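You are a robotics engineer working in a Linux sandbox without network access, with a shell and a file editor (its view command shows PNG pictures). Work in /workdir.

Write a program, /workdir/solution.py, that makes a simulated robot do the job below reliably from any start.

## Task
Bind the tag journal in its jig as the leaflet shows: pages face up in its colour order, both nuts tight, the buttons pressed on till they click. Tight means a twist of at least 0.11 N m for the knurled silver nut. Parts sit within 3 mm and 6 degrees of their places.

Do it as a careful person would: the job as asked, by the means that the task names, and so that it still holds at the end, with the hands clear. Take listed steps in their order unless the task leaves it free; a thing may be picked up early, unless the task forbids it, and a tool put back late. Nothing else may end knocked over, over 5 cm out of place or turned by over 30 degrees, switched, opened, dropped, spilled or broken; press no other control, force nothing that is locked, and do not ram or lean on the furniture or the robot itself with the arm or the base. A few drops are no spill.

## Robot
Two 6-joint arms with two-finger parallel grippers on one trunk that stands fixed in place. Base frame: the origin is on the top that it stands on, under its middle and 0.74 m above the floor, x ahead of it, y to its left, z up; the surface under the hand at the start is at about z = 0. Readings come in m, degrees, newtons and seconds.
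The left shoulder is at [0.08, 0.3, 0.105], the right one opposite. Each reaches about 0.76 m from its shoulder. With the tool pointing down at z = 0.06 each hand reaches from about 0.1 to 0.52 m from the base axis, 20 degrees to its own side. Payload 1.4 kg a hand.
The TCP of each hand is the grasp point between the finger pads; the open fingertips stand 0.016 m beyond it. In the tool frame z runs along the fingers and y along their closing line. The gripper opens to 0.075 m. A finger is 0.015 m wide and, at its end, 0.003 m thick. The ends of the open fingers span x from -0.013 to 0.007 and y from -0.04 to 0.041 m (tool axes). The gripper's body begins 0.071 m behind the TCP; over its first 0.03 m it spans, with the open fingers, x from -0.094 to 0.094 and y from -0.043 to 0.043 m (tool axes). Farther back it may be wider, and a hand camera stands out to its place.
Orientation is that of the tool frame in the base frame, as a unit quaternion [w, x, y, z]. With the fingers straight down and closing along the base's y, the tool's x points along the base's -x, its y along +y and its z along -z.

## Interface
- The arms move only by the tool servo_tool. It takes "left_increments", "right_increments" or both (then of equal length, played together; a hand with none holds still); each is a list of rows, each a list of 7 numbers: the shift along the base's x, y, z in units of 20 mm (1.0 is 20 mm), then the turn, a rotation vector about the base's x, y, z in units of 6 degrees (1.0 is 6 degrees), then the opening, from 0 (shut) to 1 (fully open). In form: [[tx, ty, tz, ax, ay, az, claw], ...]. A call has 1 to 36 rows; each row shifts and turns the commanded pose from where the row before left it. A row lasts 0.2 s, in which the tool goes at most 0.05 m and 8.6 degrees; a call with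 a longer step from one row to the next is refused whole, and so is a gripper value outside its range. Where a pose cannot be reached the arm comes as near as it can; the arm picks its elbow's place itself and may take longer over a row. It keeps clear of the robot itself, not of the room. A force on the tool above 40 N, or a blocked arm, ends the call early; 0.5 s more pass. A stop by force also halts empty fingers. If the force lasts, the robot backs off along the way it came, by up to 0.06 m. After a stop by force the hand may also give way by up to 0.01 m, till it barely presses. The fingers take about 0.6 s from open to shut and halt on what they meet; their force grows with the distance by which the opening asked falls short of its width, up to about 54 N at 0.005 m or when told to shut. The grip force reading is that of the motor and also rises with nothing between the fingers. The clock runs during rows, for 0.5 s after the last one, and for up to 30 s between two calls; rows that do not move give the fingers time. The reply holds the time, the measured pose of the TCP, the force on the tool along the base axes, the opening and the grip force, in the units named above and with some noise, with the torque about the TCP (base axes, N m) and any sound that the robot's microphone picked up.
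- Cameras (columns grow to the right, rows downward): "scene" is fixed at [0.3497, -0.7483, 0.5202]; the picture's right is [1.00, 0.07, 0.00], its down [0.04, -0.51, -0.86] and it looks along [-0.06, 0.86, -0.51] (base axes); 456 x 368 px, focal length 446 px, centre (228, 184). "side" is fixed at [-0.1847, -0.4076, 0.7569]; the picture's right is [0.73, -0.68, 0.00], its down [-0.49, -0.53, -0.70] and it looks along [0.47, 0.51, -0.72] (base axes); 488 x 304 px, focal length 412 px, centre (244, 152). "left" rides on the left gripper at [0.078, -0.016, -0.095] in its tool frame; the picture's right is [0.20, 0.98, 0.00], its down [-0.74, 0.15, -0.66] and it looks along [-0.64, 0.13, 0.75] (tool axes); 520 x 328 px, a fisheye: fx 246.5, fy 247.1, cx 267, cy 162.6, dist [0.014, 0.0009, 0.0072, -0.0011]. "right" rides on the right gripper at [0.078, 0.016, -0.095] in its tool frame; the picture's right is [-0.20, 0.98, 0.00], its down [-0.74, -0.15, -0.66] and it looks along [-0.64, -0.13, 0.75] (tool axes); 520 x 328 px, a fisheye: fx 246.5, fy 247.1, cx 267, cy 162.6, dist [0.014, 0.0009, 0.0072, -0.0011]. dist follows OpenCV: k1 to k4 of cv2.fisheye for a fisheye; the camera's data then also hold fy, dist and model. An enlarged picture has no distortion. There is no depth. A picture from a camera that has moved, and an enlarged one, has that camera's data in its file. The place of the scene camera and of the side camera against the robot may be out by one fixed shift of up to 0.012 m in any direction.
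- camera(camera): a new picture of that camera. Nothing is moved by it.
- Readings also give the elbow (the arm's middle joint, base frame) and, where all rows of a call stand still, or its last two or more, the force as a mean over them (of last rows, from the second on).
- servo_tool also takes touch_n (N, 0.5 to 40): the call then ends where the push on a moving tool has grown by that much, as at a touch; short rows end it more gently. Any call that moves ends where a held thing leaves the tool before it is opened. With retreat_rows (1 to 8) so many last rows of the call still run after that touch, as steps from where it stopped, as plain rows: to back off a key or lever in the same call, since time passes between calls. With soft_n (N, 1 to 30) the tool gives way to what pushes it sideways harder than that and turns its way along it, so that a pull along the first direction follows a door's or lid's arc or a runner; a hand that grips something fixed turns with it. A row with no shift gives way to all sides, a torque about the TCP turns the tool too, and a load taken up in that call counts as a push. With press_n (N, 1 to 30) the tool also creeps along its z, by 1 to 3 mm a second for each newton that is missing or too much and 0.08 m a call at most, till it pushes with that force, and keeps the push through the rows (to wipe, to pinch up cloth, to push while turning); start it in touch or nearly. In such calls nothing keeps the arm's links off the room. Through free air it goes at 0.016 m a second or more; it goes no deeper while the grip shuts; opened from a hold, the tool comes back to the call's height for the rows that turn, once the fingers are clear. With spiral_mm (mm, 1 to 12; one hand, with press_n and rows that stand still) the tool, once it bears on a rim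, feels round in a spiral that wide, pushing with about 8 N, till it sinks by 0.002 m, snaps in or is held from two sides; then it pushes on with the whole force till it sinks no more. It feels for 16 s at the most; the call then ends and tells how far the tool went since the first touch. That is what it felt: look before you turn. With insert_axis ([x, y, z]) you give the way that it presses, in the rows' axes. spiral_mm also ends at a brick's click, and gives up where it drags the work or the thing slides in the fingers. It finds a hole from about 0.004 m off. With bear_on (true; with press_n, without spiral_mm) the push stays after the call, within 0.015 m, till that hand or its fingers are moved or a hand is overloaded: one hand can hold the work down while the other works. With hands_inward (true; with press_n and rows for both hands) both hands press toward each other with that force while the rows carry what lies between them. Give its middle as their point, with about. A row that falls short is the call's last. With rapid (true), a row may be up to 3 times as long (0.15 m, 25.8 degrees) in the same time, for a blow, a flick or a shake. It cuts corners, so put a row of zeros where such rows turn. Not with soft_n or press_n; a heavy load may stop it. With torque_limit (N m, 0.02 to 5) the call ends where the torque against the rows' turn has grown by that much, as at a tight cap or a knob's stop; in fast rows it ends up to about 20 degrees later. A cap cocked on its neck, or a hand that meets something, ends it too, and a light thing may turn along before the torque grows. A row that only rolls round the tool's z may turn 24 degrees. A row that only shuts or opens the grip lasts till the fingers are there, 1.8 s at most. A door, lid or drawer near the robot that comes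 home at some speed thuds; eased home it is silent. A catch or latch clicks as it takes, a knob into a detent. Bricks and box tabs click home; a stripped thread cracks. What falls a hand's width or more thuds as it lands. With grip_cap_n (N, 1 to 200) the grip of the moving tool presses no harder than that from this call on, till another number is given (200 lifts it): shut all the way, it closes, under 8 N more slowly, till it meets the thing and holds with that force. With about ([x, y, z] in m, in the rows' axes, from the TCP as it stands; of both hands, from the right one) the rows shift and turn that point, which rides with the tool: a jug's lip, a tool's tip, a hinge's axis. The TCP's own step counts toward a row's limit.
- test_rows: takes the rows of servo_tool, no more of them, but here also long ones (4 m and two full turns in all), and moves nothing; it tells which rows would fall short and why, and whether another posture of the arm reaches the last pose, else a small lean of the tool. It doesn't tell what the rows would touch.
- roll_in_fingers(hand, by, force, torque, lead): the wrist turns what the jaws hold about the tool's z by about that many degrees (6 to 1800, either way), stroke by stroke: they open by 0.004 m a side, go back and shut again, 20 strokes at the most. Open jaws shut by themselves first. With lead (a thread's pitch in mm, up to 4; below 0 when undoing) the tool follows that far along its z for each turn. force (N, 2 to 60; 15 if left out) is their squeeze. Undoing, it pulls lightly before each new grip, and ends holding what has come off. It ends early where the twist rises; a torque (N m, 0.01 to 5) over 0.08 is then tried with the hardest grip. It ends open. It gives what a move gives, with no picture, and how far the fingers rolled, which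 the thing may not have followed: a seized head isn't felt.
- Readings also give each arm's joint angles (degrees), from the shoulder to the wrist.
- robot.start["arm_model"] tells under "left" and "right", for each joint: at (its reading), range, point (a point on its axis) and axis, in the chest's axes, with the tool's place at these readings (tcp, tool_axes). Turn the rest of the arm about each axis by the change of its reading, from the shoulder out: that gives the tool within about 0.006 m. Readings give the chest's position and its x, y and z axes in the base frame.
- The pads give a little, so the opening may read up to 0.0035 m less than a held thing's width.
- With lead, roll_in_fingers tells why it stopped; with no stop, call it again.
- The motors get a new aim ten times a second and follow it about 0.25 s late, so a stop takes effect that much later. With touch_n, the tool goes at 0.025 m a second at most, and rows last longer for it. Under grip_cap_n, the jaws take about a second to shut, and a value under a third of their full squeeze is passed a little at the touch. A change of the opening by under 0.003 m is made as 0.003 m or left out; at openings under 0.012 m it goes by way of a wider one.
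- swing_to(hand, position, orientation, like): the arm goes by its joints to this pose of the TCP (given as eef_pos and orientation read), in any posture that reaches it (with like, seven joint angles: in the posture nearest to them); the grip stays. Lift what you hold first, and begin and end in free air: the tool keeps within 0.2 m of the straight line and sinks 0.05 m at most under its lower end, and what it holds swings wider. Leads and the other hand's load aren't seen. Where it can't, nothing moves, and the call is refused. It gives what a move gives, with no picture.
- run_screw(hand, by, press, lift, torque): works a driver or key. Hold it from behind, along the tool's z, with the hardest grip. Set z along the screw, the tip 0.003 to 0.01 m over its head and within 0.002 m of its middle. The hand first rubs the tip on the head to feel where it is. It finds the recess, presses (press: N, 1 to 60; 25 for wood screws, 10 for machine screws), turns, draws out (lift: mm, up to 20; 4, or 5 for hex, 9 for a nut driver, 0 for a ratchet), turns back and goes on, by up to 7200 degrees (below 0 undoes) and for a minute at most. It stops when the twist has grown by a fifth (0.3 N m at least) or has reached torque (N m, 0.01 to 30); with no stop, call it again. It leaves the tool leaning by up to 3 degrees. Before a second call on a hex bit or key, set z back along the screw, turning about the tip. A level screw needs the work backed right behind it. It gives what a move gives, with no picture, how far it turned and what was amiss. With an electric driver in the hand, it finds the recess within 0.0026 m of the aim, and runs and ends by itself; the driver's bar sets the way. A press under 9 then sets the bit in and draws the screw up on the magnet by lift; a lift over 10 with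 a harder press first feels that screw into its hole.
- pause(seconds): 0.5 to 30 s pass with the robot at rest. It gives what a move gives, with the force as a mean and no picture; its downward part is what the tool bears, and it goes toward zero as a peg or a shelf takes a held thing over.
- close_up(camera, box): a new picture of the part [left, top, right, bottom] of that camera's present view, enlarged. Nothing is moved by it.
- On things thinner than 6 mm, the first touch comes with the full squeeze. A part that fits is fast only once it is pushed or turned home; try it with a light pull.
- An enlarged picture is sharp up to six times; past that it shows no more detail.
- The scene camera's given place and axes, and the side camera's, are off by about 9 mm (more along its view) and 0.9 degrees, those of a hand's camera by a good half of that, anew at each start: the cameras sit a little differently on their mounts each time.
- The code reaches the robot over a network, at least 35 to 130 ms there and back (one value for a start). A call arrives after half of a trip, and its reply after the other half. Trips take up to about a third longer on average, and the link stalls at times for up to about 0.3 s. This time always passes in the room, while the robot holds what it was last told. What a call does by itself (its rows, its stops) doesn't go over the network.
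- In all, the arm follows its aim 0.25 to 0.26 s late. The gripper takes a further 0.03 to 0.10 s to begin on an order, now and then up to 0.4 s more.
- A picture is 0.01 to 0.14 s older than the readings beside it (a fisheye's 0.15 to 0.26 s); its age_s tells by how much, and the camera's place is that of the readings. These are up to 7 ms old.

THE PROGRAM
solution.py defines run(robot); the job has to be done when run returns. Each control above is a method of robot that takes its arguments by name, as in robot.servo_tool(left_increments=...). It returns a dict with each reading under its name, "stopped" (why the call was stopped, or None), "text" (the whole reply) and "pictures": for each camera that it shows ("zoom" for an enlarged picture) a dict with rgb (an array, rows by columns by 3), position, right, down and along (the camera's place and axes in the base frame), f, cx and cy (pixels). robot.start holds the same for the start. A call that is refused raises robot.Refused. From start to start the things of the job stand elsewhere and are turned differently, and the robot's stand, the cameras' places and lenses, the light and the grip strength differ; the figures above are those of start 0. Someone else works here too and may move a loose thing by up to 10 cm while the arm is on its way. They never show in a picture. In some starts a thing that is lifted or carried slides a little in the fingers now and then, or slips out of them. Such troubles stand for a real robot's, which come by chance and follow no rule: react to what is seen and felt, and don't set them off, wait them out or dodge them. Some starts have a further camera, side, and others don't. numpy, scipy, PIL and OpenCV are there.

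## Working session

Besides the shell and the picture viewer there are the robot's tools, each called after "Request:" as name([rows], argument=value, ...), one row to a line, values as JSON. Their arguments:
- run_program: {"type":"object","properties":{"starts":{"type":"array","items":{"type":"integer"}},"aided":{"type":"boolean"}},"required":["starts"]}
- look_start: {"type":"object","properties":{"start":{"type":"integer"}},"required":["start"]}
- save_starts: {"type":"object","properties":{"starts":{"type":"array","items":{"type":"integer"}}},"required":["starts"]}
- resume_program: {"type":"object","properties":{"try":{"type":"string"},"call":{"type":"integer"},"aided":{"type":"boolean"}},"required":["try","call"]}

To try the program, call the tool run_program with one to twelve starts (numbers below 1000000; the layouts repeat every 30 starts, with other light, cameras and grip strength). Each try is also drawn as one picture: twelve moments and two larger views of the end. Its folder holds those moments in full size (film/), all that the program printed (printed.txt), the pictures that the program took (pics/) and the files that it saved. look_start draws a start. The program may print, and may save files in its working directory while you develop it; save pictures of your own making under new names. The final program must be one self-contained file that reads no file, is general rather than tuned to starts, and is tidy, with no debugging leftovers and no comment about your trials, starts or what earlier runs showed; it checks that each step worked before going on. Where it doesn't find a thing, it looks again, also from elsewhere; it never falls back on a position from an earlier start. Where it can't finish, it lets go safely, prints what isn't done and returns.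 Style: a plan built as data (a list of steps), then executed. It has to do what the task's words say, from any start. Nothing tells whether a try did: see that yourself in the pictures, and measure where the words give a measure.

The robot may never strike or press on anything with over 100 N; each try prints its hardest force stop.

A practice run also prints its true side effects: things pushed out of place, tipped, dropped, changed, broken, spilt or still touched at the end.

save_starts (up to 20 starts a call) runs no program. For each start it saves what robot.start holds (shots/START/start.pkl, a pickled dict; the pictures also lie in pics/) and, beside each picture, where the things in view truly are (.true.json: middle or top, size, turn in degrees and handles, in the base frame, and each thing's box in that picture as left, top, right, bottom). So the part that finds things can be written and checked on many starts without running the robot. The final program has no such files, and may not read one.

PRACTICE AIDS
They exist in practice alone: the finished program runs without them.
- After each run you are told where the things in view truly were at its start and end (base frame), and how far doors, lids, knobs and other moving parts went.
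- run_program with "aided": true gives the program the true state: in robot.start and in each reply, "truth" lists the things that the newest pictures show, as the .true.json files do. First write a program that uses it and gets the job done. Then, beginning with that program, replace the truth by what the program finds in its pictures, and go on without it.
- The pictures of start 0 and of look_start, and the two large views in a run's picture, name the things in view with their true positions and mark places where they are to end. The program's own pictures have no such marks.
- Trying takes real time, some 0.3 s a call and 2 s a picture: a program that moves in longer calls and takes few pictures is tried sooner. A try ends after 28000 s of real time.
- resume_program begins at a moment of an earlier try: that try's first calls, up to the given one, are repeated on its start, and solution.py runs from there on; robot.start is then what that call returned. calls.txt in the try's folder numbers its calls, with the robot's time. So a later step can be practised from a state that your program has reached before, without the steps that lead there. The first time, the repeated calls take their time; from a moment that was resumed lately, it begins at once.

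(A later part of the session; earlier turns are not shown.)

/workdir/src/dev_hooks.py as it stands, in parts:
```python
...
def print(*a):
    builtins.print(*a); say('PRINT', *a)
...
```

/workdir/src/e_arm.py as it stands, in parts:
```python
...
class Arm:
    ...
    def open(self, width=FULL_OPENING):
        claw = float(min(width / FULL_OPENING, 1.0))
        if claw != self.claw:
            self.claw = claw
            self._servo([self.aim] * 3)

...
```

Request:
run_program(starts=[223,224,225,226,227,228,229,230,231,232,241,244], aided=true)

```text
start 223: the program ran to its end; ended at 1564 s after 860 calls; force stops 0; side effects: none; picture: runs/038_start223/film.png
truly, at the start (base frame, m): black tag page middle [0.243, 0.345, 0.02], turned -90.0 degrees; brown spacer strip middle [0.233, 0.23, 0.019], turned -90.0 degrees; pink tag page middle [0.338, -0.145, 0.02], turned -90.0 degrees; brown spacer strip middle [0.233, 0.174, 0.019], turned -90.0 degrees; cream tag page middle [0.433, 0.195, 0.02], turned -90.0 degrees; brown spacer strip middle [0.233, 0.118, 0.019], turned -90.0 degrees; teal tag page middle [0.338, 0.345, 0.02], turned -90.0 degrees; brown spacer strip middle [0.233, 0.062, 0.019], turned -90.0 degrees; yellow tag page middle [0.338, 0.195, 0.02], turned -90.0 degrees; brown spacer strip middle [0.233, 0.006, 0.019], turned -90.0 degrees; purple tag page middle [0.433, 0.345, 0.02], turned -90.0 degrees; brown spacer strip middle [0.233, -0.05, 0.019], turned -90.0 degrees; red front cover middle [0.433, -0.145, 0.022], turned -90.0 degrees; brass binding bar middle [0.233, -0.13, 0.019], turned -90.0 degrees; knurled silver nut middle [0.164, 0.104, 0.006], turned -171.0 degrees; knurled silver nut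 middle [0.295, -0.315, 0.015], turned 102.0 degrees
truly, at the end (base frame, m): black tag page middle [0.347, 0.03, 0.016], turned -90.0 degrees; brown spacer strip middle [0.347, 0.083, 0.017], turned -90.0 degrees; pink tag page middle [0.347, 0.029, 0.021], turned -90.0 degrees; brown spacer strip middle [0.348, 0.083, 0.022], turned -90.0 degrees; cream tag page middle [0.348, 0.03, 0.027], turned -90.0 degrees; brown spacer strip middle [0.348, 0.083, 0.027], turned -90.0 degrees; teal tag page middle [0.348, 0.029, 0.032], turned -90.0 degrees; brown spacer strip middle [0.348, 0.082, 0.033], turned -90.0 degrees; yellow tag page middle [0.347, 0.029, 0.037], turned -90.0 degrees; brown spacer strip middle [0.348, 0.082, 0.038], turned -90.0 degrees; purple tag page middle [0.348, 0.029, 0.043], turned -89.0 degrees; brown spacer strip middle [0.347, 0.083, 0.043], turned -90.0 degrees; red front cover middle [0.348, 0.03, 0.05], turned -90.0 degrees; brass binding bar middle [0.347, 0.084, 0.05], turned -91.0 degrees; knurled silver nut middle [0.33, 0.083, 0.057], turned -109.0 degrees; knurled silver nut middle [0.366, 0.083, 0.057], turned -11.0 degrees
set on the first nut: the nut slipped out of the fingers
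The journal is bound.

start 224: the program ran to its end; ended at 1633 s after 912 calls; force stops 0; side effects: none; picture: runs/038_start224/film.png
truly, at the start (base frame, m): black tag page middle [0.243, 0.395, 0.02], turned -90.0 degrees; brown spacer strip middle [0.233, 0.28, 0.019], turned -90.0 degrees; pink tag page middle [0.338, -0.095, 0.02], turned -90.0 degrees; brown spacer strip middle [0.233, 0.224, 0.019], turned -90.0 degrees; cream tag page middle [0.433, 0.245, 0.02], turned -90.0 degrees; brown spacer strip middle [0.233, 0.168, 0.019], turned -90.0 degrees; teal tag page middle [0.338, 0.395, 0.02], turned -90.0 degrees; brown spacer strip middle [0.233, 0.112, 0.019], turned -90.0 degrees; yellow tag page middle [0.338, 0.245, 0.02], turned -90.0 degrees; brown spacer strip middle [0.233, 0.056, 0.019], turned -90.0 degrees; purple tag page middle [0.433, 0.395, 0.02], turned -90.0 degrees; brown spacer strip middle [0.233, 0.0, 0.019], turned -90.0 degrees; red front cover middle [0.433, -0.095, 0.022], turned -90.0 degrees; brass binding bar middle [0.233, -0.08, 0.019], turned -90.0 degrees; knurled silver nut middle [0.119, -0.124, 0.006], turned 109.0 degrees; knurled silver nut middle [0.273, -0.244, 0.015], turned -116.0 degrees
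truly, at the end (base frame, m): black tag page middle [0.35, 0.081, 0.016], turned -90.0 degrees; brown spacer strip middle [0.349, 0.134, 0.017], turned -90.0 degrees; pink tag page middle [0.349, 0.081, 0.021], turned -90.0 degrees; cream tag page middle [0.348, 0.081, 0.027], turned -91.0 degrees; teal tag page middle [0.35, 0.081, 0.032], turned -89.0 degrees; brown spacer strip middle [0.349, 0.133, 0.033], turned -90.0 degrees; yellow tag page middle [0.35, 0.08, 0.037], turned -89.0 degrees; brown spacer strip middle [0.349, 0.134, 0.038], turned -89.0 degrees; purple tag page middle [0.349, 0.08, 0.043], turned -90.0 degrees; brown spacer strip middle [0.349, 0.133, 0.043], turned -90.0 degrees; red front cover middle [0.348, 0.081, 0.05], turned -90.0 degrees; brass binding bar middle [0.348, 0.135, 0.05], turned -90.0 degrees; knurled silver nut middle [0.331, 0.134, 0.057], turned 14.0 degrees; knurled silver nut middle [0.367, 0.134, 0.057], turned 112.0 degrees; large cream button middle [0.348, 0.043, 0.055], turned -150.0 degrees; small teal button middle [0.348, 0.08, 0.054], turned -105.0 degrees
thread the purple page on the posts: the purple page slipped out of the fingers
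thread the red cover on the posts: the red cover slipped out of the fingers
The journal is bound.

start 225: the program ran to its end; ended at 1678 s after 854 calls; force stops 0; side effects: none; picture: runs/038_start225/film.png
truly, at the start (base frame, m): black tag page middle [0.243, 0.295, 0.02], turned -90.0 degrees; brown spacer strip middle [0.233, 0.18, 0.019], turned -90.0 degrees; pink tag page middle [0.338, -0.195, 0.02], turned -90.0 degrees; brown spacer strip middle [0.233, 0.124, 0.019], turned -90.0 degrees; cream tag page middle [0.433, 0.145, 0.02], turned -90.0 degrees; brown spacer strip middle [0.233, 0.068, 0.019], turned -90.0 degrees; teal tag page middle [0.338, 0.295, 0.02], turned -90.0 degrees; brown spacer strip middle [0.233, 0.012, 0.019], turned -90.0 degrees; yellow tag page middle [0.338, 0.145, 0.02], turned -90.0 degrees; brown spacer strip middle [0.233, -0.044, 0.019], turned -90.0 degrees; purple tag page middle [0.433, 0.295, 0.02], turned -90.0 degrees; brown spacer strip middle [0.233, -0.1, 0.019], turned -90.0 degrees; red front cover middle [0.433, -0.195, 0.022], turned -90.0 degrees; brass binding bar middle [0.233, -0.18, 0.019], turned -90.0 degrees; knurled silver nut middle [0.292, -0.334, 0.015], turned 45.0 degrees; knurled silver nut middle [0.203, -0.139, 0.015], turned -107.0 degrees
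truly, at the end (base frame, m): black tag page middle [0.348, -0.02, 0.016], turned -90.0 degrees; brown spacer strip middle [0.348, 0.033, 0.017], turned -90.0 degrees; pink tag page middle [0.348, -0.02, 0.021], turned -90.0 degrees; brown spacer strip middle [0.348, 0.033, 0.022], turned -92.0 degrees; cream tag page middle [0.348, -0.021, 0.027], turned -92.0 degrees; brown spacer strip middle [0.348, 0.033, 0.027], turned -92.0 degrees; teal tag page middle [0.347, -0.02, 0.032], turned -92.0 degrees; brown spacer strip middle [0.349, 0.033, 0.033], turned -89.0 degrees; yellow tag page middle [0.348, -0.021, 0.037], turned -91.0 degrees; brown spacer strip middle [0.349, 0.032, 0.038], turned -91.0 degrees; purple tag page middle [0.349, -0.021, 0.043], turned -90.0 degrees; brown spacer strip middle [0.348, 0.033, 0.043], turned -90.0 degrees; red front cover middle [0.348, -0.02, 0.05], turned -90.0 degrees; brass binding bar middle [0.348, 0.034, 0.05], turned -91.0 degrees; knurled silver nut middle [0.367, 0.033, 0.057], turned 148.0 degrees; knurled silver nut middle [0.331, 0.033, 0.057], turned 118.0 degrees
The journal is bound.

start 226: the program ran to its end; ended at 1801 s after 919 calls; force stops 0; side effects: none; picture: runs/038_start226/film.png
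truly, at the start (base frame, m): black tag page middle [0.243, 0.095, 0.02], turned -90.0 degrees; brown spacer strip middle [0.233, -0.02, 0.019], turned -90.0 degrees; pink tag page middle [0.338, -0.395, 0.02], turned -90.0 degrees; brown spacer strip middle [0.233, -0.076, 0.019], turned -90.0 degrees; cream tag page middle [0.433, -0.055, 0.02], turned -90.0 degrees; brown spacer strip middle [0.233, -0.132, 0.019], turned -90.0 degrees; teal tag page middle [0.338, 0.095, 0.02], turned -90.0 degrees; brown spacer strip middle [0.233, -0.188, 0.019], turned -90.0 degrees; yellow tag page middle [0.338, -0.055, 0.02], turned -90.0 degrees; brown spacer strip middle [0.233, -0.244, 0.019], turned -90.0 degrees; purple tag page middle [0.433, 0.095, 0.02], turned -90.0 degrees; brown spacer strip middle [0.233, -0.3, 0.019], turned -90.0 degrees; red front cover middle [0.433, -0.395, 0.022], turned -90.0 degrees; brass binding bar middle [0.233, -0.38, 0.019], turned -90.0 degrees; knurled silver nut middle [0.173, -0.586, 0.006], turned 9.0 degrees; knurled silver nut middle [0.174, -0.358, 0.009], turned -20.0 degrees
truly, at the end (base frame, m): black tag page middle [0.348, -0.22, 0.016], turned -91.0 degrees; brown spacer strip middle [0.349, -0.166, 0.017], turned -91.0 degrees; pink tag page middle [0.348, -0.22, 0.021], turned -91.0 degrees; brown spacer strip middle [0.348, -0.167, 0.022], turned -91.0 degrees; cream tag page middle [0.348, -0.22, 0.027], turned -91.0 degrees; brown spacer strip middle [0.348, -0.167, 0.027], turned -91.0 degrees; teal tag page middle [0.347, -0.221, 0.032], turned -91.0 degrees; brown spacer strip middle [0.349, -0.167, 0.033], turned -91.0 degrees; yellow tag page middle [0.348, -0.221, 0.037], turned -91.0 degrees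; brown spacer strip middle [0.349, -0.167, 0.038], turned -90.0 degrees; purple tag page middle [0.348, -0.22, 0.043], turned -90.0 degrees; brown spacer strip middle [0.348, -0.167, 0.043], turned -90.0 degrees; red front cover middle [0.348, -0.219, 0.05], turned -90.0 degrees; brass binding bar middle [0.348, -0.166, 0.05], turned 89.0 degrees; knurled silver nut middle [0.367, -0.167, 0.057], turned -29.0 degrees; knurled silver nut middle [0.331, -0.166, 0.057], turned 115.0 degrees
The journal is bound.

start 227: the program ran to its end; ended at 1859 s after 966 calls; force stops 0; side effects: none; picture: runs/038_start227/film.png
truly, at the start (base frame, m): black tag page middle [0.193, 0.245, 0.02], turned -90.0 degrees; brown spacer strip middle [0.183, 0.13, 0.019], turned -90.0 degrees; pink tag page middle [0.288, -0.245, 0.02], turned -90.0 degrees; brown spacer strip middle [0.183, 0.074, 0.019], turned -90.0 degrees; cream tag page middle [0.383, 0.095, 0.02], turned -90.0 degrees; brown spacer strip middle [0.183, 0.018, 0.019], turned -90.0 degrees; teal tag page middle [0.288, 0.245, 0.02], turned -90.0 degrees; brown spacer strip middle [0.183, -0.038, 0.019], turned -90.0 degrees; yellow tag page middle [0.288, 0.095, 0.02], turned -90.0 degrees; brown spacer strip middle [0.183, -0.094, 0.019], turned -90.0 degrees; purple tag page middle [0.383, 0.245, 0.02], turned -90.0 degrees; brown spacer strip middle [0.183, -0.15, 0.019], turned -90.0 degrees; red front cover middle [0.383, -0.245, 0.022], turned -90.0 degrees; brass binding bar middle [0.183, -0.23, 0.019], turned -90.0 degrees; knurled silver nut middle [0.188, -0.404, 0.015], turned -139.0 degrees; knurled silver nut middle [0.016, -0.096, 0.006], turned 35.0 degrees
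truly, at the end (base frame, m): black tag page middle [0.298, -0.07, 0.016], turned -91.0 degrees; brown spacer strip middle [0.299, -0.017, 0.017], turned -91.0 degrees; pink tag page middle [0.297, -0.071, 0.021], turned -91.0 degrees; brown spacer strip middle [0.299, -0.017, 0.022], turned -90.0 degrees; cream tag page middle [0.299, -0.07, 0.027], turned -90.0 degrees; brown spacer strip middle [0.298, -0.017, 0.027], turned -90.0 degrees; teal tag page middle [0.298, -0.07, 0.032], turned -90.0 degrees; brown spacer strip middle [0.299, -0.017, 0.033], turned -90.0 degrees; yellow tag page middle [0.298, -0.07, 0.037], turned -91.0 degrees; brown spacer strip middle [0.299, -0.017, 0.038], turned -91.0 degrees; purple tag page middle [0.297, -0.07, 0.043], turned -91.0 degrees; brown spacer strip middle [0.298, -0.017, 0.043], turned -90.0 degrees; red front cover middle [0.297, -0.069, 0.05], turned -91.0 degrees; brass binding bar middle [0.298, -0.016, 0.05], turned -91.0 degrees; knurled silver nut middle [0.316, -0.017, 0.057], turned 96.0 degrees; knurled silver nut middle [0.28, -0.016, 0.057], turned -45.0 degrees
thread the red cover on the posts: the red cover slipped out of the fingers
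The journal is bound.

start 228: the program ran to its end; ended at 1556 s after 889 calls; force stops 0; side effects: none; picture: runs/038_start228/film.png
truly, at the start (base frame, m): black tag page middle [0.243, 0.395, 0.02], turned -90.0 degrees; brown spacer strip middle [0.233, 0.28, 0.019], turned -90.0 degrees; pink tag page middle [0.338, -0.095, 0.02], turned -90.0 degrees; brown spacer strip middle [0.233, 0.224, 0.019], turned -90.0 degrees; cream tag page middle [0.433, 0.245, 0.02], turned -90.0 degrees; brown spacer strip middle [0.233, 0.168, 0.019], turned -90.0 degrees; teal tag page middle [0.338, 0.395, 0.02], turned -90.0 degrees; brown spacer strip middle [0.233, 0.112, 0.019], turned -90.0 degrees; yellow tag page middle [0.338, 0.245, 0.02], turned -90.0 degrees; brown spacer strip middle [0.233, 0.056, 0.019], turned -90.0 degrees; purple tag page middle [0.433, 0.395, 0.02], turned -90.0 degrees; brown spacer strip middle [0.233, 0.0, 0.019], turned -90.0 degrees; red front cover middle [0.433, -0.095, 0.022], turned -90.0 degrees; brass binding bar middle [0.233, -0.08, 0.019], turned -90.0 degrees; knurled silver nut middle [0.204, -0.244, 0.015], turned -84.0 degrees; knurled silver nut middle [0.205, -0.04, 0.015], turned 40.0 degrees
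truly, at the end (base frame, m): black tag page middle [0.349, 0.08, 0.016], turned -90.0 degrees; brown spacer strip middle [0.348, 0.134, 0.017], turned -90.0 degrees; pink tag page middle [0.349, 0.08, 0.021], turned -90.0 degrees; brown spacer strip middle [0.349, 0.134, 0.022], turned -90.0 degrees; cream tag page middle [0.349, 0.08, 0.027], turned -89.0 degrees; brown spacer strip middle [0.349, 0.133, 0.027], turned -90.0 degrees; teal tag page middle [0.349, 0.08, 0.032], turned -90.0 degrees; brown spacer strip middle [0.349, 0.133, 0.033], turned -90.0 degrees; yellow tag page middle [0.35, 0.08, 0.037], turned -89.0 degrees; brown spacer strip middle [0.349, 0.133, 0.038], turned -90.0 degrees; purple tag page middle [0.349, 0.08, 0.043], turned -90.0 degrees; brown spacer strip middle [0.349, 0.133, 0.043], turned -90.0 degrees; red front cover middle [0.348, 0.081, 0.05], turned -90.0 degrees; brass binding bar middle [0.348, 0.135, 0.05], turned -90.0 degrees; knurled silver nut middle [0.367, 0.134, 0.057], turned 60.0 degrees; knurled silver nut middle [0.331, 0.134, 0.057], turned 136.0 degrees
The journal is bound.

start 229: the program ran to its end; ended at 1694 s after 904 calls; force stops 0; side effects: none; picture: runs/038_start229/film.png
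truly, at the start (base frame, m): black tag page middle [0.243, 0.295, 0.02], turned -90.0 degrees; brown spacer strip middle [0.233, 0.18, 0.019], turned -90.0 degrees; pink tag page middle [0.338, -0.195, 0.02], turned -90.0 degrees; brown spacer strip middle [0.233, 0.124, 0.019], turned -90.0 degrees; cream tag page middle [0.433, 0.145, 0.02], turned -90.0 degrees; brown spacer strip middle [0.233, 0.068, 0.019], turned -90.0 degrees; teal tag page middle [0.338, 0.295, 0.02], turned -90.0 degrees; brown spacer strip middle [0.233, 0.012, 0.019], turned -90.0 degrees; yellow tag page middle [0.338, 0.145, 0.02], turned -90.0 degrees; brown spacer strip middle [0.233, -0.044, 0.019], turned -90.0 degrees; purple tag page middle [0.433, 0.295, 0.02], turned -90.0 degrees; brown spacer strip middle [0.233, -0.1, 0.019], turned -90.0 degrees; red front cover middle [0.433, -0.195, 0.022], turned -90.0 degrees; brass binding bar middle [0.233, -0.18, 0.019], turned -90.0 degrees; knurled silver nut middle [0.14, -0.22, 0.006], turned -60.0 degrees; knurled silver nut middle [0.196, -0.24, 0.015], turned -9.0 degrees
truly, at the end (base frame, m): black tag page middle [0.347, -0.019, 0.016], turned -90.0 degrees; brown spacer strip middle [0.348, 0.034, 0.017], turned -90.0 degrees; pink tag page middle [0.347, -0.02, 0.021], turned -90.0 degrees; brown spacer strip middle [0.347, 0.033, 0.022], turned -91.0 degrees; cream tag page middle [0.348, -0.02, 0.027], turned -89.0 degrees; brown spacer strip middle [0.348, 0.034, 0.027], turned -89.0 degrees; teal tag page middle [0.349, -0.02, 0.032], turned -89.0 degrees; brown spacer strip middle [0.347, 0.033, 0.033], turned -89.0 degrees; yellow tag page middle [0.349, -0.02, 0.037], turned -89.0 degrees; brown spacer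 strip middle [0.348, 0.033, 0.038], turned -89.0 degrees; purple tag page middle [0.347, -0.02, 0.043], turned -91.0 degrees; brown spacer strip middle [0.347, 0.033, 0.043], turned -90.0 degrees; red front cover middle [0.347, -0.019, 0.05], turned -91.0 degrees; brass binding bar middle [0.347, 0.035, 0.05], turned -90.0 degrees; knurled silver nut middle [0.329, 0.034, 0.057], turned 106.0 degrees; knurled silver nut middle [0.365, 0.034, 0.057], turned 16.0 degrees
thread the red cover on the posts: the red cover slipped out of the fingers
The journal is bound.

start 230: the program ran to its end; ended at 1926 s after 959 calls; force stops 0; side effects: none; picture: runs/038_start230/film.png
truly, at the start (base frame, m): black tag page middle [0.243, 0.195, 0.02], turned -90.0 degrees; brown spacer strip middle [0.233, 0.08, 0.019], turned -90.0 degrees; pink tag page middle [0.338, -0.295, 0.02], turned -90.0 degrees; brown spacer strip middle [0.233, 0.024, 0.019], turned -90.0 degrees; cream tag page middle [0.433, 0.045, 0.02], turned -90.0 degrees; brown spacer strip middle [0.233, -0.032, 0.019], turned -90.0 degrees; teal tag page middle [0.338, 0.195, 0.02], turned -90.0 degrees; brown spacer strip middle [0.233, -0.088, 0.019], turned -90.0 degrees; yellow tag page middle [0.338, 0.045, 0.02], turned -90.0 degrees; brown spacer strip middle [0.233, -0.144, 0.019], turned -90.0 degrees; purple tag page middle [0.433, 0.195, 0.02], turned -90.0 degrees; brown spacer strip middle [0.233, -0.2, 0.019], turned -90.0 degrees; red front cover middle [0.433, -0.295, 0.022], turned -90.0 degrees; brass binding bar middle [0.233, -0.28, 0.019], turned -90.0 degrees; knurled silver nut middle [0.226, -0.511, 0.015], turned 147.0 degrees; knurled silver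 nut middle [0.164, -0.502, 0.006], turned 49.0 degrees
truly, at the end (base frame, m): black tag page middle [0.348, -0.12, 0.016], turned -91.0 degrees; brown spacer strip middle [0.348, -0.067, 0.017], turned -91.0 degrees; pink tag page middle [0.348, -0.12, 0.021], turned -90.0 degrees; brown spacer strip middle [0.348, -0.067, 0.022], turned -91.0 degrees; cream tag page middle [0.349, -0.121, 0.027], turned -90.0 degrees; brown spacer strip middle [0.348, -0.067, 0.027], turned -90.0 degrees; teal tag page middle [0.349, -0.12, 0.032], turned -91.0 degrees; brown spacer strip middle [0.348, -0.067, 0.033], turned -90.0 degrees; yellow tag page middle [0.348, -0.121, 0.037], turned -90.0 degrees; brown spacer strip middle [0.348, -0.067, 0.038], turned -90.0 degrees; purple tag page middle [0.349, -0.121, 0.043], turned -90.0 degrees; brown spacer strip middle [0.349, -0.067, 0.043], turned -90.0 degrees; red front cover middle [0.348, -0.119, 0.05], turned -90.0 degrees; brass binding bar middle [0.348, -0.066, 0.05], turned -90.0 degrees; knurled silver nut middle [0.367, -0.067, 0.057], turned 32.0 degrees; knurled silver nut middle [0.331, -0.067, 0.057], turned -152.0 degrees
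thread the yellow page on the posts: the yellow page slipped out of the fingers
The journal is bound.

start 231: the program ran to its end; ended at 1821 s after 976 calls; force stops 0; side effects: none; picture: runs/038_start231/film.png
truly, at the start (base frame, m): black tag page middle [0.193, 0.345, 0.02], turned -90.0 degrees; brown spacer strip middle [0.183, 0.23, 0.019], turned -90.0 degrees; pink tag page middle [0.288, -0.145, 0.02], turned -90.0 degrees; brown spacer strip middle [0.183, 0.174, 0.019], turned -90.0 degrees; cream tag page middle [0.383, 0.195, 0.02], turned -90.0 degrees; brown spacer strip middle [0.183, 0.118, 0.019], turned -90.0 degrees; teal tag page middle [0.288, 0.345, 0.02], turned -90.0 degrees; brown spacer strip middle [0.183, 0.062, 0.019], turned -90.0 degrees; yellow tag page middle [0.288, 0.195, 0.02], turned -90.0 degrees; brown spacer strip middle [0.183, 0.006, 0.019], turned -90.0 degrees; purple tag page middle [0.383, 0.345, 0.02], turned -90.0 degrees; brown spacer strip middle [0.183, -0.05, 0.019], turned -90.0 degrees; red front cover middle [0.383, -0.145, 0.022], turned -90.0 degrees; brass binding bar middle [0.183, -0.13, 0.019], turned -90.0 degrees; knurled silver nut middle [0.215, -0.255, 0.015], turned -127.0 degrees; knurled silver nut middle [0.137, -0.082, 0.015], turned 138.0 degrees
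truly, at the end (base frame, m): black tag page middle [0.299, 0.03, 0.016], turned -90.0 degrees; brown spacer strip middle [0.299, 0.083, 0.017], turned -89.0 degrees; pink tag page middle [0.299, 0.03, 0.021], turned -90.0 degrees; brown spacer strip middle [0.298, 0.083, 0.022], turned -90.0 degrees; cream tag page middle [0.299, 0.029, 0.027], turned -90.0 degrees; brown spacer strip middle [0.299, 0.083, 0.027], turned -89.0 degrees; teal tag page middle [0.299, 0.03, 0.032], turned -90.0 degrees; brown spacer strip middle [0.299, 0.083, 0.033], turned -90.0 degrees; yellow tag page middle [0.299, 0.029, 0.037], turned -90.0 degrees; brown spacer strip middle [0.299, 0.082, 0.038], turned -90.0 degrees; purple tag page middle [0.299, 0.029, 0.043], turned -90.0 degrees; brown spacer strip middle [0.299, 0.083, 0.043], turned -90.0 degrees; red front cover middle [0.297, 0.03, 0.05], turned -91.0 degrees; brass binding bar middle [0.298, 0.084, 0.05], turned -90.0 degrees; knurled silver nut middle [0.317, 0.083, 0.057], turned 85.0 degrees; knurled silver nut middle [0.281, 0.083, 0.057], turned -141.0 degrees
press on the teal button: the teal button did not click
The journal is bound.

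start 232: the program ran to its end; ended at 1535 s after 861 calls; force stops 0; side effects: none; picture: runs/038_start232/film.png
truly, at the start (base frame, m): black tag page middle [0.243, 0.295, 0.02], turned -90.0 degrees; brown spacer strip middle [0.233, 0.18, 0.019], turned -90.0 degrees; pink tag page middle [0.338, -0.195, 0.02], turned -90.0 degrees; brown spacer strip middle [0.233, 0.124, 0.019], turned -90.0 degrees; cream tag page middle [0.433, 0.145, 0.02], turned -90.0 degrees; brown spacer strip middle [0.233, 0.068, 0.019], turned -90.0 degrees; teal tag page middle [0.338, 0.295, 0.02], turned -90.0 degrees; brown spacer strip middle [0.233, 0.012, 0.019], turned -90.0 degrees; yellow tag page middle [0.338, 0.145, 0.02], turned -90.0 degrees; brown spacer strip middle [0.233, -0.044, 0.019], turned -90.0 degrees; purple tag page middle [0.433, 0.295, 0.02], turned -90.0 degrees; brown spacer strip middle [0.233, -0.1, 0.019], turned -90.0 degrees; red front cover middle [0.433, -0.195, 0.022], turned -90.0 degrees; brass binding bar middle [0.233, -0.18, 0.019], turned -90.0 degrees; knurled silver nut middle [0.274, -0.396, 0.015], turned 83.0 degrees; knurled silver nut middle [0.119, -0.095, 0.006], turned 95.0 degrees
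truly, at the end (base frame, m): black tag page middle [0.349, -0.02, 0.016], turned -90.0 degrees; brown spacer strip middle [0.349, 0.033, 0.017], turned -90.0 degrees; pink tag page middle [0.349, -0.02, 0.021], turned -90.0 degrees; brown spacer strip middle [0.349, 0.033, 0.022], turned -90.0 degrees; cream tag page middle [0.348, -0.02, 0.027], turned -91.0 degrees; brown spacer strip middle [0.349, 0.033, 0.027], turned -90.0 degrees; teal tag page middle [0.349, -0.021, 0.032], turned -90.0 degrees; brown spacer strip middle [0.349, 0.033, 0.033], turned -90.0 degrees; yellow tag page middle [0.349, -0.021, 0.037], turned -90.0 degrees; brown spacer strip middle [0.349, 0.033, 0.038], turned -90.0 degrees; purple tag page middle [0.348, -0.021, 0.043], turned -90.0 degrees; brown spacer strip middle [0.348, 0.033, 0.043], turned -90.0 degrees; red front cover middle [0.348, -0.019, 0.05], turned -90.0 degrees; brass binding bar middle [0.348, 0.034, 0.05], turned -91.0 degrees; knurled silver nut middle [0.367, 0.033, 0.057], turned -15.0 degrees; knurled silver nut middle [0.331, 0.034, 0.057], turned -14.0 degrees
thread the brass bar on the posts: the brass bar slipped out of the fingers
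The journal is bound.

start 241: the program ran to its end; ended at 1803 s after 879 calls; force stops 0; side effects: none; picture: runs/038_start241/film.png
truly, at the start (base frame, m): black tag page middle [0.243, 0.095, 0.02], turned -90.0 degrees; brown spacer strip middle [0.233, -0.02, 0.019], turned -90.0 degrees; pink tag page middle [0.338, -0.395, 0.02], turned -90.0 degrees; brown spacer strip middle [0.233, -0.076, 0.019], turned -90.0 degrees; cream tag page middle [0.433, -0.055, 0.02], turned -90.0 degrees; brown spacer strip middle [0.233, -0.132, 0.019], turned -90.0 degrees; teal tag page middle [0.338, 0.095, 0.02], turned -90.0 degrees; brown spacer strip middle [0.233, -0.188, 0.019], turned -90.0 degrees; yellow tag page middle [0.338, -0.055, 0.02], turned -90.0 degrees; brown spacer strip middle [0.233, -0.244, 0.019], turned -90.0 degrees; purple tag page middle [0.433, 0.095, 0.02], turned -90.0 degrees; brown spacer strip middle [0.233, -0.3, 0.019], turned -90.0 degrees; red front cover middle [0.433, -0.395, 0.022], turned -90.0 degrees; brass binding bar middle [0.233, -0.38, 0.019], turned -90.0 degrees; knurled silver nut middle [0.254, -0.571, 0.015], turned -171.0 degrees; knurled silver nut middle [0.177, -0.56, 0.007], turned -93.0 degrees
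truly, at the end (base frame, m): black tag page middle [0.348, -0.22, 0.016], turned -90.0 degrees; brown spacer strip middle [0.348, -0.167, 0.017], turned -90.0 degrees; pink tag page middle [0.348, -0.22, 0.021], turned -90.0 degrees; brown spacer strip middle [0.348, -0.167, 0.022], turned -90.0 degrees; cream tag page middle [0.348, -0.221, 0.027], turned -90.0 degrees; brown spacer strip middle [0.349, -0.167, 0.027], turned -90.0 degrees; teal tag page middle [0.348, -0.221, 0.032], turned -91.0 degrees; brown spacer strip middle [0.348, -0.168, 0.033], turned -90.0 degrees; yellow tag page middle [0.348, -0.221, 0.037], turned -91.0 degrees; brown spacer strip middle [0.349, -0.167, 0.038], turned -91.0 degrees; purple tag page middle [0.349, -0.221, 0.043], turned -90.0 degrees; brown spacer strip middle [0.348, -0.167, 0.043], turned -90.0 degrees; red front cover middle [0.348, -0.219, 0.05], turned -91.0 degrees; brass binding bar middle [0.348, -0.166, 0.05], turned 89.0 degrees; knurled silver nut middle [0.367, -0.167, 0.057], turned -54.0 degrees; knurled silver nut middle [0.331, -0.167, 0.057], turned -90.0 degrees
thread the black page on the posts: the black page sits awkwardly in the fingers
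The journal is bound.

start 244: the program ran to its end; ended at 1695 s after 890 calls; force stops 0; side effects: none; picture: runs/038_start244/film.png
truly, at the start (base frame, m): black tag page middle [0.243, 0.295, 0.02], turned -90.0 degrees; brown spacer strip middle [0.233, 0.18, 0.019], turned -90.0 degrees; pink tag page middle [0.338, -0.195, 0.02], turned -90.0 degrees; brown spacer strip middle [0.233, 0.124, 0.019], turned -90.0 degrees; cream tag page middle [0.433, 0.145, 0.02], turned -90.0 degrees; brown spacer strip middle [0.233, 0.068, 0.019], turned -90.0 degrees; teal tag page middle [0.338, 0.295, 0.02], turned -90.0 degrees; brown spacer strip middle [0.233, 0.012, 0.019], turned -90.0 degrees; yellow tag page middle [0.338, 0.145, 0.02], turned -90.0 degrees; brown spacer strip middle [0.233, -0.044, 0.019], turned -90.0 degrees; purple tag page middle [0.433, 0.295, 0.02], turned -90.0 degrees; brown spacer strip middle [0.233, -0.1, 0.019], turned -90.0 degrees; red front cover middle [0.433, -0.195, 0.022], turned -90.0 degrees; brass binding bar middle [0.233, -0.18, 0.019], turned -90.0 degrees; knurled silver nut middle [0.284, -0.422, 0.007], turned 174.0 degrees; knurled silver nut middle [0.219, -0.362, 0.015], turned 78.0 degrees
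truly, at the end (base frame, m): black tag page middle [0.348, -0.02, 0.016], turned -90.0 degrees; brown spacer strip middle [0.348, 0.033, 0.017], turned -90.0 degrees; pink tag page middle [0.348, -0.021, 0.021], turned -90.0 degrees; brown spacer strip middle [0.348, 0.033, 0.022], turned -90.0 degrees; cream tag page middle [0.349, -0.021, 0.027], turned -90.0 degrees; brown spacer strip middle [0.349, 0.033, 0.027], turned -90.0 degrees; teal tag page middle [0.349, -0.02, 0.032], turned -90.0 degrees; brown spacer strip middle [0.349, 0.033, 0.033], turned -90.0 degrees; yellow tag page middle [0.349, -0.021, 0.037], turned -90.0 degrees; brown spacer strip middle [0.349, 0.032, 0.038], turned -90.0 degrees; purple tag page middle [0.348, -0.021, 0.043], turned -91.0 degrees; brown spacer strip middle [0.349, 0.033, 0.043], turned -91.0 degrees; red front cover middle [0.348, -0.02, 0.05], turned -91.0 degrees; brass binding bar middle [0.348, 0.034, 0.05], turned -91.0 degrees; knurled silver nut middle [0.367, 0.033, 0.057], turned -111.0 degrees; knurled silver nut middle [0.331, 0.033, 0.057], turned -27.0 degrees
The journal is bound.
```

```bash
cd /workdir; for s in 223 224 225 226 227 228 229 230 231 232 241 244; do echo "== $s"; sed -n '/STEP look the journal/,/STEP take the hands/p' runs/038_start$s/trace.txt | grep -E "obs" | awk '{printf "%s %s %s %s %s | ", $4,$5,$6,$7,($0 ~ /T\[/ ? substr($0, index($0,"T[")) : "")}'; echo; done
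```

```text
== 223
nut True q100 sh0.62 T[7,1,0] y-11 t0 | cream button True q100  | teal button True q100  | nut None    | red cover True q100 T[8,1,2] y-90 t2 | nut True q100 sh0.94 T[7,0,-1] y-109 t0 | 
== 224
teal button True q100  | cream button True q100  | nut None    | nut None    | red cover True q100 T[8,-2,1] y-90 t2 | nut True q100 sh0.93 T[8,-2,0] y14 t0 | nut True q100 sh0.46 T[8,-2,0] y112 t0 | 
== 225
teal button True q94  | nut None    | nut None    | cream button True q100 T[2,0,-1] y105 t2 | red cover True q100 T[2,-1,2] y-90 t2 | nut None    | nut True q89 sh0.79 T[3,-2,0] y148 t0 | nut True q96 sh0.78 T[3,-2,1] y118 t0 | 
== 226
nut True q98 sh0.79 T[11,-4,0] y115 t0 | cream button True q100  | teal button True q100  | nut True q96 sh0.79 T[11,-5,0] y-29 t0 | red cover True q97 T[10,-4,3] y-90 t2 | 
== 227
teal button True q100  | cream button True q98  | nut True q100 sh0.34 T[-1,-6,0] y96 t0 | nut None    | red cover True q100 T[-1,-5,2] y-91 t2 | nut True q88/88/77 sh0.19 T[-1,-4,0] y-45 t0 | 
== 228
nut None    | teal button True q100  | nut True q100 sh0.38 T[-1,4,1] y60 t0 | cream button True q100  | red cover True q99 T[0,4,2] y-90 t2 | nut True q100 sh0.91 T[-2,4,0] y136 t0 | 
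== 229
nut True q95 sh0.79 T[-2,4,-1] y106 t0 | nut None    | teal button True q100  | cream button True q100  | red cover True q100 T[-1,5,1] y-91 t2 | nut True q92 sh0.81 T[-2,4,-1] y16 t0 | 
== 230
teal button True q100  | cream button True q100  | nut None    | nut True q91 sh0.79 T[1,-3,0] y-152 t0 | red cover True q100 T[0,-2,2] y-90 t2 | nut True q92 sh0.81 T[1,-3,0] y32 t0 | 
== 231
nut True q92 sh0.78 T[3,-1,0] y85 t0 | teal button True q100  | cream button True q100  | nut None    | red cover True q100 T[3,-1,2] y-91 t2 | nut True q100 sh0.91 T[3,-1,-1] y-141 t0 | 
== 232
nut None    | teal button True q100  | cream button True q100  | nut None    | red cover True q100 T[5,-1,2] y-90 t2 | nut None    | nut True q90 sh0.79 T[6,-2,0] y-15 t0 | nut True q78/78/77 sh0.78 T[6,-1,0] y-14 t0 | 
== 241
nut True q96 sh0.79 T[0,5,0] y-54 t0 | cream button True q100  | nut True q96 sh0.79 T[1,4,0] y-90 t0 | teal button True q100  | red cover True q100 T[1,5,3] y-91 t2 | 
== 244
cream button True q98  | nut None    | nut None    | teal button True q91  | red cover True q100 T[0,-5,3] y-91 t2 | nut True q90 sh0.81 T[2,-6,0] y-111 t0 | nut True q92 sh0.35 T[2,-5,0] y-27 t0 | 
```

```bash
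cd /workdir && sed -n '/STEP press on the teal/,/STEP press on the cream/p' runs/038_start231/trace.txt | grep -v " wide " | cut -c1-190 | head -130
```

```text
[847] STEP press on the teal button
[848]    servo l 29 tool [271.3 461.9 124.4] lag [ 1.3  1.9 -0.6] F [3 2 1] Mz 0.05 op 28.8 0.1
[848]  WAY teal button [ 444.2 -230.0   15.3] [-7.1 -3.5 56.5] right cost 15 z [  7.1   3.5 -56.5] x [-0.2  1.0] op 36 
[849]    servo r 36 tool [ 441.3 -232.9   85.5] lag [-1.4 -1.1  1.8] F [1 0 2] Mz 0.04 op 24.8 0.1
[850]    servo r 3 tool [ 441.5 -232.9   84.6] lag [-0.5 -0.6  0.0] F [-3  0  0] Mz -0.03 op 35.8 0.0
[852]    obs r teal button True q100/100 sh1.00 chi15/9 [-0.4 -0.5 -0.3 -3.1  5.5  9.8] at [ 444.5 -229.9   10.6]  
[853]    servo r 9 tool [ 441.3 -231.9   49.0] lag [-1.3  0.0  0.5] F [ 0 -1  2] Mz 0.05 op 35.8 0.1
[854]    obs r teal button True q99 sh1.00 chi10 [-0.2  0.0 -0.6 -2.8  4.6  7.2] at [ 444.5 -229.8    9.2] L 
[855]    servo r 12 tool [ 443.3 -232.4   29.1] lag [ 0.3 -0.8 -0.3] F [ 0 -1  2] Mz 0.05 op 35.8 0.0
[856]    obs r teal button True q100 sh1.00 chi5 [-0.2 -0.0  0.6  0.4  0.3  5.5] at [ 444.5 -229.9    9.2] L 
[857]    servo r 4 tool [ 442.5 -232.0   28.3] lag [-0.5 -0.3  0.8] F [ 4 -1  8] Mz 0.07 op 35.6 0.0
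[858]    servo r 5 200 tool [ 442.0 -231.9   27.4] lag [-0.7 -0.1 -0.5] F [ 1 -1  2] Mz 0.01 op 16.4 53.2
[859]    servo r 7 tool [ 441.6 -231.8   51.7] lag [-0.5  0.1 -3.7] F [ 1  0 -3] Mz 0.02 op 16.4 53.4
[860]    obs r teal button True q100 sh0.99 chi12 [-0.1  0.4  2.8  1.1 -4.9  6.9] at [ 0.7  0.4 16.6]  
[861]    servo r 25 tool [303.3  15.0  87.5] lag [-1.5 -2.0  1.4] F [2 2 1] Mz 0.03 op 16.4 52.9
[862]    obs r teal button True q100 sh0.99 chi7 [-0.3  0.4  0.8  3.5 -3.0  5.5] at [ 0.9  0.5 16.4]  
[862]    obs r red cover True q100 sh0.25 chi2 [-1.2 -0.2 -0.2 -0.4 -0.1 -1.2] at [295.2  83.9  45.8]  T[3,0,2] y-92 t2
[862]    obs r stud True q99 sh1.00 chi2 [ 0.3  1.1  0.1 -1.1  0.0 -0.0] at [294.1  28.8  50.2]  
[863]    servo r 5 tool [294.1  26.9  82.0] lag [0.6 0.6 0.7] F [-2 -3  0] Mz 0.04 op 16.4 52.9
[864]    obs r teal button True q100 sh0.99 chi6 [-0.3  0.4  0.7  3.3 -2.6  4.5] at [ 0.9  0.6 16.2]  
[864]    obs r red cover True q100 sh0.30 chi4 [-0.3  0.0 -1.1 -0.5 -0.1 -0.1] at [295.1  84.4  45.4]  T[3,-1,2] y-92 t2
[864]    obs r stud None
[865]    servo r 7 tool [294.5  26.8  77.0] lag [ 1.0  0.4 -0.2] F [1 0 0] Mz -0.02 op 16.4 53.2
[866]    obs r teal button True q100 sh0.99 chi4 [-0.2  0.4  0.6  3.0 -2.3  3.8] at [ 1.0  0.6 16.1]  
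[866]    obs r red cover True q99 sh0.30 chi2 [ 0.3  0.2 -0.6 -0.3 -0.1 -0.1] at [295.2  84.5  45.3]  T[3,-1,2] y-92 t2
[866]    obs r stud None
[867]    servo r 5 tool [294.1  26.7  75.8] lag [0.5 0.3 0.8] F [-2 -3  0] Mz 0.05 op 16.4 52.9
[868]    obs r teal button True q100 sh0.99 chi3 [-0.2  0.3  0.6  2.7 -2.1  3.3] at [ 1.0  0.7 16.0]  
[868]    obs r red cover True q98 sh0.29 chi1 [ 0.2  0.0 -0.3 -0.2 -0.1 -0.0] at [295.3  84.6  45.2]  T[3,-1,2] y-92 t2
[868]    obs r stud None
[869]    servo r 5 tool [294.9  25.8  73.4] lag [ 1.5 -0.6  0.4] F [-2 -3  1] Mz -0.02 op 16.4 52.9
[870]    servo r 5 tool [293.5  26.5  69.5] lag [ 0.7 -0.3 -1.0] F [1 0 0] Mz 0.05 op 16.4 53.0
[871]    servo r 5 tool [293.9  26.7  67.5] lag [ 1.0 -0.0 -0.4] F [2 2 1] Mz 0.04 op 16.4 53.1
[871]  SINKS teal button True from [0.5 0.3 3.8] to [ 0.2  0.2 -4.4]
[872]    servo r 5 tool [293.8  26.5  66.7] lag [ 1.0 -0.0  0.8] F [3 2 5] Mz 0.04 op 16.4 52.6
[873]    servo r 5 tool [293.5  26.3  66.4] lag [ 0.8 -0.2  2.5] F [4 3 9] Mz 0.02 op 16.4 52.6
[874]    servo r 5 tool [293.4  26.9  65.9] lag [0.6 0.3 4.1] F [-2 -4  8] Mz 0.01 op 16.4 53.0
[875]    servo r 5 tool [293.4  26.9  65.4] lag [0.4 0.6 5.6] F [ 0 -2 13] Mz 0.03 op 16.4 53.2
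[876]    servo r 5 tool [293.2  26.6  64.9] lag [0.1 0.6 7.0] F [ 0 -4 15] Mz 0.0 op 16.4 53.2
[877]    servo r 5 tool [293.3  26.4  64.5] lag [-0.1  0.5  8.6] F [-1 -4 18] Mz -0.01 op 16.4 52.9
[878]    servo r 5 tool [293.1  26.5  64.3] lag [-0.5  0.6 10.4] F [ 0 -6 20] Mz -0.02 op 16.4 53.2
[879]    servo r 5 tool [292.6  26.2  63.2] lag [-1.4  0.5 11.4] F [ 2 -5 25] Mz 0.02 op 16.4 52.7
[880]    servo r 5 tool [292.5  26.3  62.2] lag [-2.1  0.5 12.4] F [ 1 -7 25] Mz 0.05 op 16.4 52.2
[881]    servo r 5 tool [291.6  25.2  59.9] lag [-3.7 -0.7 12.0] F [ 1 -5 26] Mz -0.01 op 16.4 53.5
[882]    servo r 5 tool [292.1  25.9  59.1] lag [-4.5 -0.7 13.2] F [-1 -7 26] Mz -0.04 op 16.4 52.8
[883]    servo r 5 tool [291.5  25.1  57.7] lag [-6.1 -1.8 13.8] F [ 0 -6 31] Mz -0.01 op 16.4 52.3
[884]    servo r 5 tool [291.6  25.1  57.4] lag [-7.3 -2.6 15.5] F [-1 -7 31] Mz -0.04 op 16.4 52.6
[885]    servo r 5 tool [291.7  25.1  56.8] lag [-8.4 -3.3 16.9] F [-2 -9 35] Mz 0.0 op 16.4 53.8
[886]    servo r 11 tool [293.4  27.3  66.6] lag [-0.2  1.0  0.7] F [-4 -5  1] Mz 0.06 op 16.4 52.4
[886] PRINT press on the teal button: the teal button did not click
[887]    servo l 7 tool [270.8 462.5 124.7] lag [-0.5  0.6  0.1] F [-2 -2 -1] Mz 0.02 op 28.8 0.0
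[888]    servo r 16 tool [229.9 -91.4  44.9] lag [ 0.1  0.4 -0.6] F [0 0 2] Mz -0.05 op 16.4 52.9
[889]    obs r teal button True q100 sh0.99 chi4 [-0.1  0.3  0.3  3.0 -2.2  3.0] at [ 1.1  0.7 15.9]  
[890]    servo r 5 tool [230.5 -91.8  29.8] lag [ 0.5 -0.1 -1.3] F [-1  0  2] Mz -0.01 op 16.4 52.6
[891]    servo r 7 tool [229.7 -91.4  25.8] lag [-0.4  0.3 -0.4] F [1 0 1] Mz 0.03 op 16.4 53.0
[892]    servo r 3 tool [230.1 -91.9  25.5] lag [ 0.2 -0.3 -0.5] F [0 0 2] Mz -0.03 op 27.6 0.0
[893]    servo r 7 tool [230.5 -91.6  47.6] lag [ 0.4  0.3 -2.9] F [ 0  0 -3] Mz -0.01 op 27.6 0.1
[894]    obs r teal button True q100 sh1.00 chi1 [ 0.5  0.4 -0.4  0.9  0.8  2.8] at [229.9 -90.0   9.1] L 
[895]    servo r 10 tool [230.6 -91.8  97.1] lag [ 0.2 -0.5 -1.0] F [ 0  0 -2] Mz 0.0 op 27.6 0.1
[895]  WAY teal button [229.9 -90.0  14.1] [ 0.0 -0.0 57.0] right cost 10 z [ -0.0   0.0 -57.0] x [-0.7  0.7] op 36 
[896]    servo r 8 tool [230.8 -91.3  83.8] lag [ 0.2 -0.6  1.2] F [0 0 2] Mz -0.02 op 27.6 0.0
[897]    servo r 3 tool [230.5 -91.6  83.4] lag [-0.2 -0.6  0.2] F [0 1 1] Mz -0.02 op 36.4 0.0
[899]    obs r teal button True q91 sh1.00 chi0 [ 0.3 -0.4 -0.2  0.2  0.3  1.1] at [230.0 -90.2   9.1] L 
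[900]    servo r 9 tool [231.3 -90.7  46.7] lag [0.6 0.1 1.2] F [0 0 2] Mz -0.03 op 36.4 0.0
[901]    obs r teal button True q98 sh1.00 chi1 [ 0.0  0.4 -0.3  0.2  0.5  0.8] at [229.9 -90.0   9.0] L 
[902]    servo r 11 tool [230.1 -90.5  30.8] lag [-0.6  0.1  1.3] F [0 0 2] Mz 0.04 op 36.4 0.0
[903]    obs r teal button True q97 sh1.00 chi1 [-0.2  0.2 -0.3  0.1  0.5  0.5] at [229.8 -89.9   8.9] L 
[904]    servo r 5 tool [229.5 -89.4  27.3] lag [-1.0  1.2 -0.1] F [ 1 -1  2] Mz 0.02 op 36.4 0.1
[905]    servo r 5 200 tool [229.0 -89.9  26.8] lag [-1.0  0.1 -0.6] F [1 0 1] Mz 0.01 op 16.6 52.3
[906]    servo r 7 tool [229.8 -89.6  53.0] lag [ 0.8  0.4 -1.7] F [ 1  1 -2] Mz 0.04 op 16.6 53.4
[907]    obs r teal button True q100 sh0.98 chi0 [-0.0  0.7  0.1  0.3  0.3  0.6] at [-0.2  1.1 18.0]  
[909]    servo r 38 tool [283.8  34.9  89.0] lag [ 0.1 -1.7  0.9] F [-2 -3 -1] Mz -0.01 op 16.6 53.5
[910]    obs r teal button True q100 sh0.98 chi0 [ 0.3 -0.3  0.6 -0.2 -0.2  0.5] at [-0.2  1.1 17.9]  
[910]    obs r red cover True q100 sh0.20 chi3 [ 1.8 -0.0  0.5 -0.2  0.1 -0.3] at [296.2  84.6  45.3]  T[2,0,2] y-92 t2
[910]    obs r stud True q89 sh1.00 chi1 [-0.1 -1.0  0.5  0.1 -0.2  0.0] at [294.3  28.2  50.5]  
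[911]    servo r 5 tool [294.7  31.7  84.1] lag [-0.7  2.1  1.1] F [-1 -1  1] Mz -0.07 op 16.6 52.9
[912]    obs r teal button True q100 sh0.98 chi0 [ 0.3 -0.2  0.4 -0.3 -0.4  0.5] at [-0.2  1.1 17.6]  
[912]    obs r red cover True q98 sh0.23 chi14 [ 1.2 -0.3 -0.0 -0.2  0.4 -0.0] at [296.5  84.2  45.1]  T[2,0,2] y-92 t2
[912]    obs r stud None
[913]    servo r 7 tool [293.9  31.0  79.4] lag [-1.8  1.3  0.4] F [-2 -3  0] Mz 0.01 op 16.6 52.9
[914]    obs r teal button True q100 sh0.98 chi0 [ 0.2 -0.2  0.5 -0.2 -0.3  0.4] at [-0.2  1.2 17.6]  
[914]    obs r red cover True q98 sh0.26 chi4 [ 0.6 -0.3  0.5 -0.0  0.2 -0.0] at [296.7  84.2  45.2]  T[2,0,2] y-92 t2
[914]    obs r stud None
[915]    servo r 5 tool [296.6  29.7  77.6] lag [0.7 0.0 0.5] F [-1 -1  1] Mz -0.05 op 16.6 52.8
[916]    obs r teal button True q100 sh0.98 chi0 [ 0.2 -0.2  0.4 -0.1 -0.1  0.3] at [-0.2  1.2 17.5]  
[916]    obs r red cover True q100 sh0.25 chi1 [ 0.2 -0.1  0.2  0.0  0.1 -0.0] at [296.7  84.2  45.2]  T[2,0,2] y-92 t2
[916]    obs r stud None
[917]    servo r 5 tool [295.8  29.3  74.4] lag [-0.3 -0.1 -0.5] F [1 2 1] Mz -0.02 op 16.6 53.4
[918]    servo r 5 tool [295.9  30.0  72.7] lag [-0.2  0.4  0.3] F [0 0 1] Mz -0.02 op 16.6 52.9
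[919]    servo r 5 tool [295.4  28.8  68.3] lag [-0.8 -0.4 -1.6] F [0 3 1] Mz 0.0 op 16.6 53.3
[919]  SINKS teal button True from [0.3 0.3 3.3] to [-0.4 -0.8 -5.8]
[920]    servo r 5 tool [295.4  29.1  67.9] lag [-0.9 -0.5 -0.0] F [-2 -3  1] Mz -0.02 op 16.6 52.4
[921]    servo r 5 tool [296.0  29.0  67.2] lag [-0.5 -0.8  1.3] F [-3 -3  4] Mz -0.04 op 16.6 52.7
[922]    servo r 5 tool [295.7  29.3  66.7] lag [-0.7 -0.8  2.8] F [-1  0  9] Mz 0.04 op 16.6 53.1
[923]    servo r 5 tool [295.8  28.8  66.5] lag [-0.7 -1.3  4.6] F [ 0  3 13] Mz -0.09 op 16.6 53.4
[924]    servo r 5 tool [295.4  28.9  65.3] lag [-1.1 -1.6  5.4] F [-3  1 12] Mz -0.01 op 16.6 52.9 heard: snap
[925]    servo r 5 tool [295.6  29.2  66.7] lag [-0.2 -0.3 -1.4] F [-3 -2  0] Mz 0.0 op 16.6 53.5
[926]    servo r 3 tool [295.5  29.6  67.0] lag [-0.4  0.1 -1.1] F [-3 -4 -1] Mz -0.02 op 27.6 0.0
[927]    servo r 6 tool [296.3  30.6  90.6] lag [ 0.6  1.1 -1.4] F [-2 -4 -2] Mz 0.0 op 27.6 0.1
[927] STATE 927 (22, 'press on the teal button')
[927] STEP press on the cream button
```

```bash
cd /workdir && grep -ho "heard: [a-z ,]*" runs/038_start*/trace.txt | sort | uniq -c; python - <<'E'
import re,glob
for d in sorted(glob.glob('runs/038_start*')):
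    t=open(d+'/trace.txt').read(); out=[]
    for name in ('run the first nut down','tighten the second nut','tighten the first nut','make sure of the second nut'):
        seg=t[t.index('STEP '+name):]; seg=seg[:seg.index('STATE')]
        mz=[float(m.group(1)) for m in re.finditer(r'Mz (-?[\d.]+) op 1[\d.]+ 5',seg)]
        out.append(mz[-3:])
    print(d[-3:],out, 'maxF', max(abs(int(v)) for m in re.finditer(r' F \[([-\d ]+)\]',t) for v in m.group(1).split()), t.count('UNSINK'))
E
grep -h "UNSINK" runs/038_start*/trace.txt | cut -c1-120 | awk 'NR%6==0' | head -20
```

```text
     24 heard: snap
223 [[0.02, 0.27, 0.23], [0.23, 0.25, 0.33], [0.21, 0.27, 0.34], [0.03, -0.04, 0.25]] maxF 15 1
224 [[-0.06, 0.1, 0.21], [0.03, 0.03, 0.24], [0.13, -0.01, 0.29], [0.24, 0.15, 0.27]] maxF 22 2
225 [[0.11, 0.01, 0.28], [0.15, 0.27, 0.26], [0.02, -0.04, 0.25], [0.2, 0.27, 0.24]] maxF 17 2
226 [[-0.06, 0.26, 0.27], [0.22, 0.32, 0.29], [0.26, 0.23, 0.32], [0.33, 0.2, 0.28]] maxF 21 0
227 [[0.03, -0.06, 0.26], [0.16, 0.25, 0.3], [0.23, 0.3, 0.28], [0.21, 0.16, 0.24]] maxF 21 1
228 [[-0.02, 0.18, 0.24], [-0.02, 0.24, 0.29], [0.2, 0.25, 0.28], [0.01, 0.25, 0.33]] maxF 17 3
229 [[0.01, 0.25, 0.26], [-0.02, 0.19, 0.32], [0.22, 0.22, 0.33], [0.03, 0.28, 0.26]] maxF 17 2
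230 [[0.13, -0.08, 0.25], [0.19, 0.24, 0.24], [0.22, 0.24, 0.31], [0.23, 0.3, 0.34]] maxF 16 1
231 [[-0.07, 0.25, 0.25], [0.35, 0.15, 0.26], [0.22, 0.26, 0.25], [0.12, -0.03, 0.25]] maxF 35 3
232 [[0.08, -0.06, 0.22], [0.11, -0.14, 0.24], [-0.01, 0.25, 0.31], [0.12, -0.04, 0.26]] maxF 13 1
241 [[-0.05, 0.2, 0.26], [0.22, 0.25, 0.29], [0.17, 0.26, 0.25], [-0.08, 0.25, 0.27]] maxF 16 1
244 [[0.05, -0.05, 0.25], [0.2, 0.28, 0.29], [0.2, 0.25, 0.33], [0.08, 0.01, 0.25]] maxF 19 2
[65]    UNSINK nut [ 196.5 -401.2   13.6] [ 197.0 -401.5   14.7] T[-9,-3,0] y-139 t0
[4]    UNSINK teal page [327.2 205.0   5.3] [327.8 205.1   6.3] T[10,-10,14] y-90 t0
[66]    UNSINK teal button [ 507.9 -350.9   10.4] [ 506.2 -352.5   14.2] 
```

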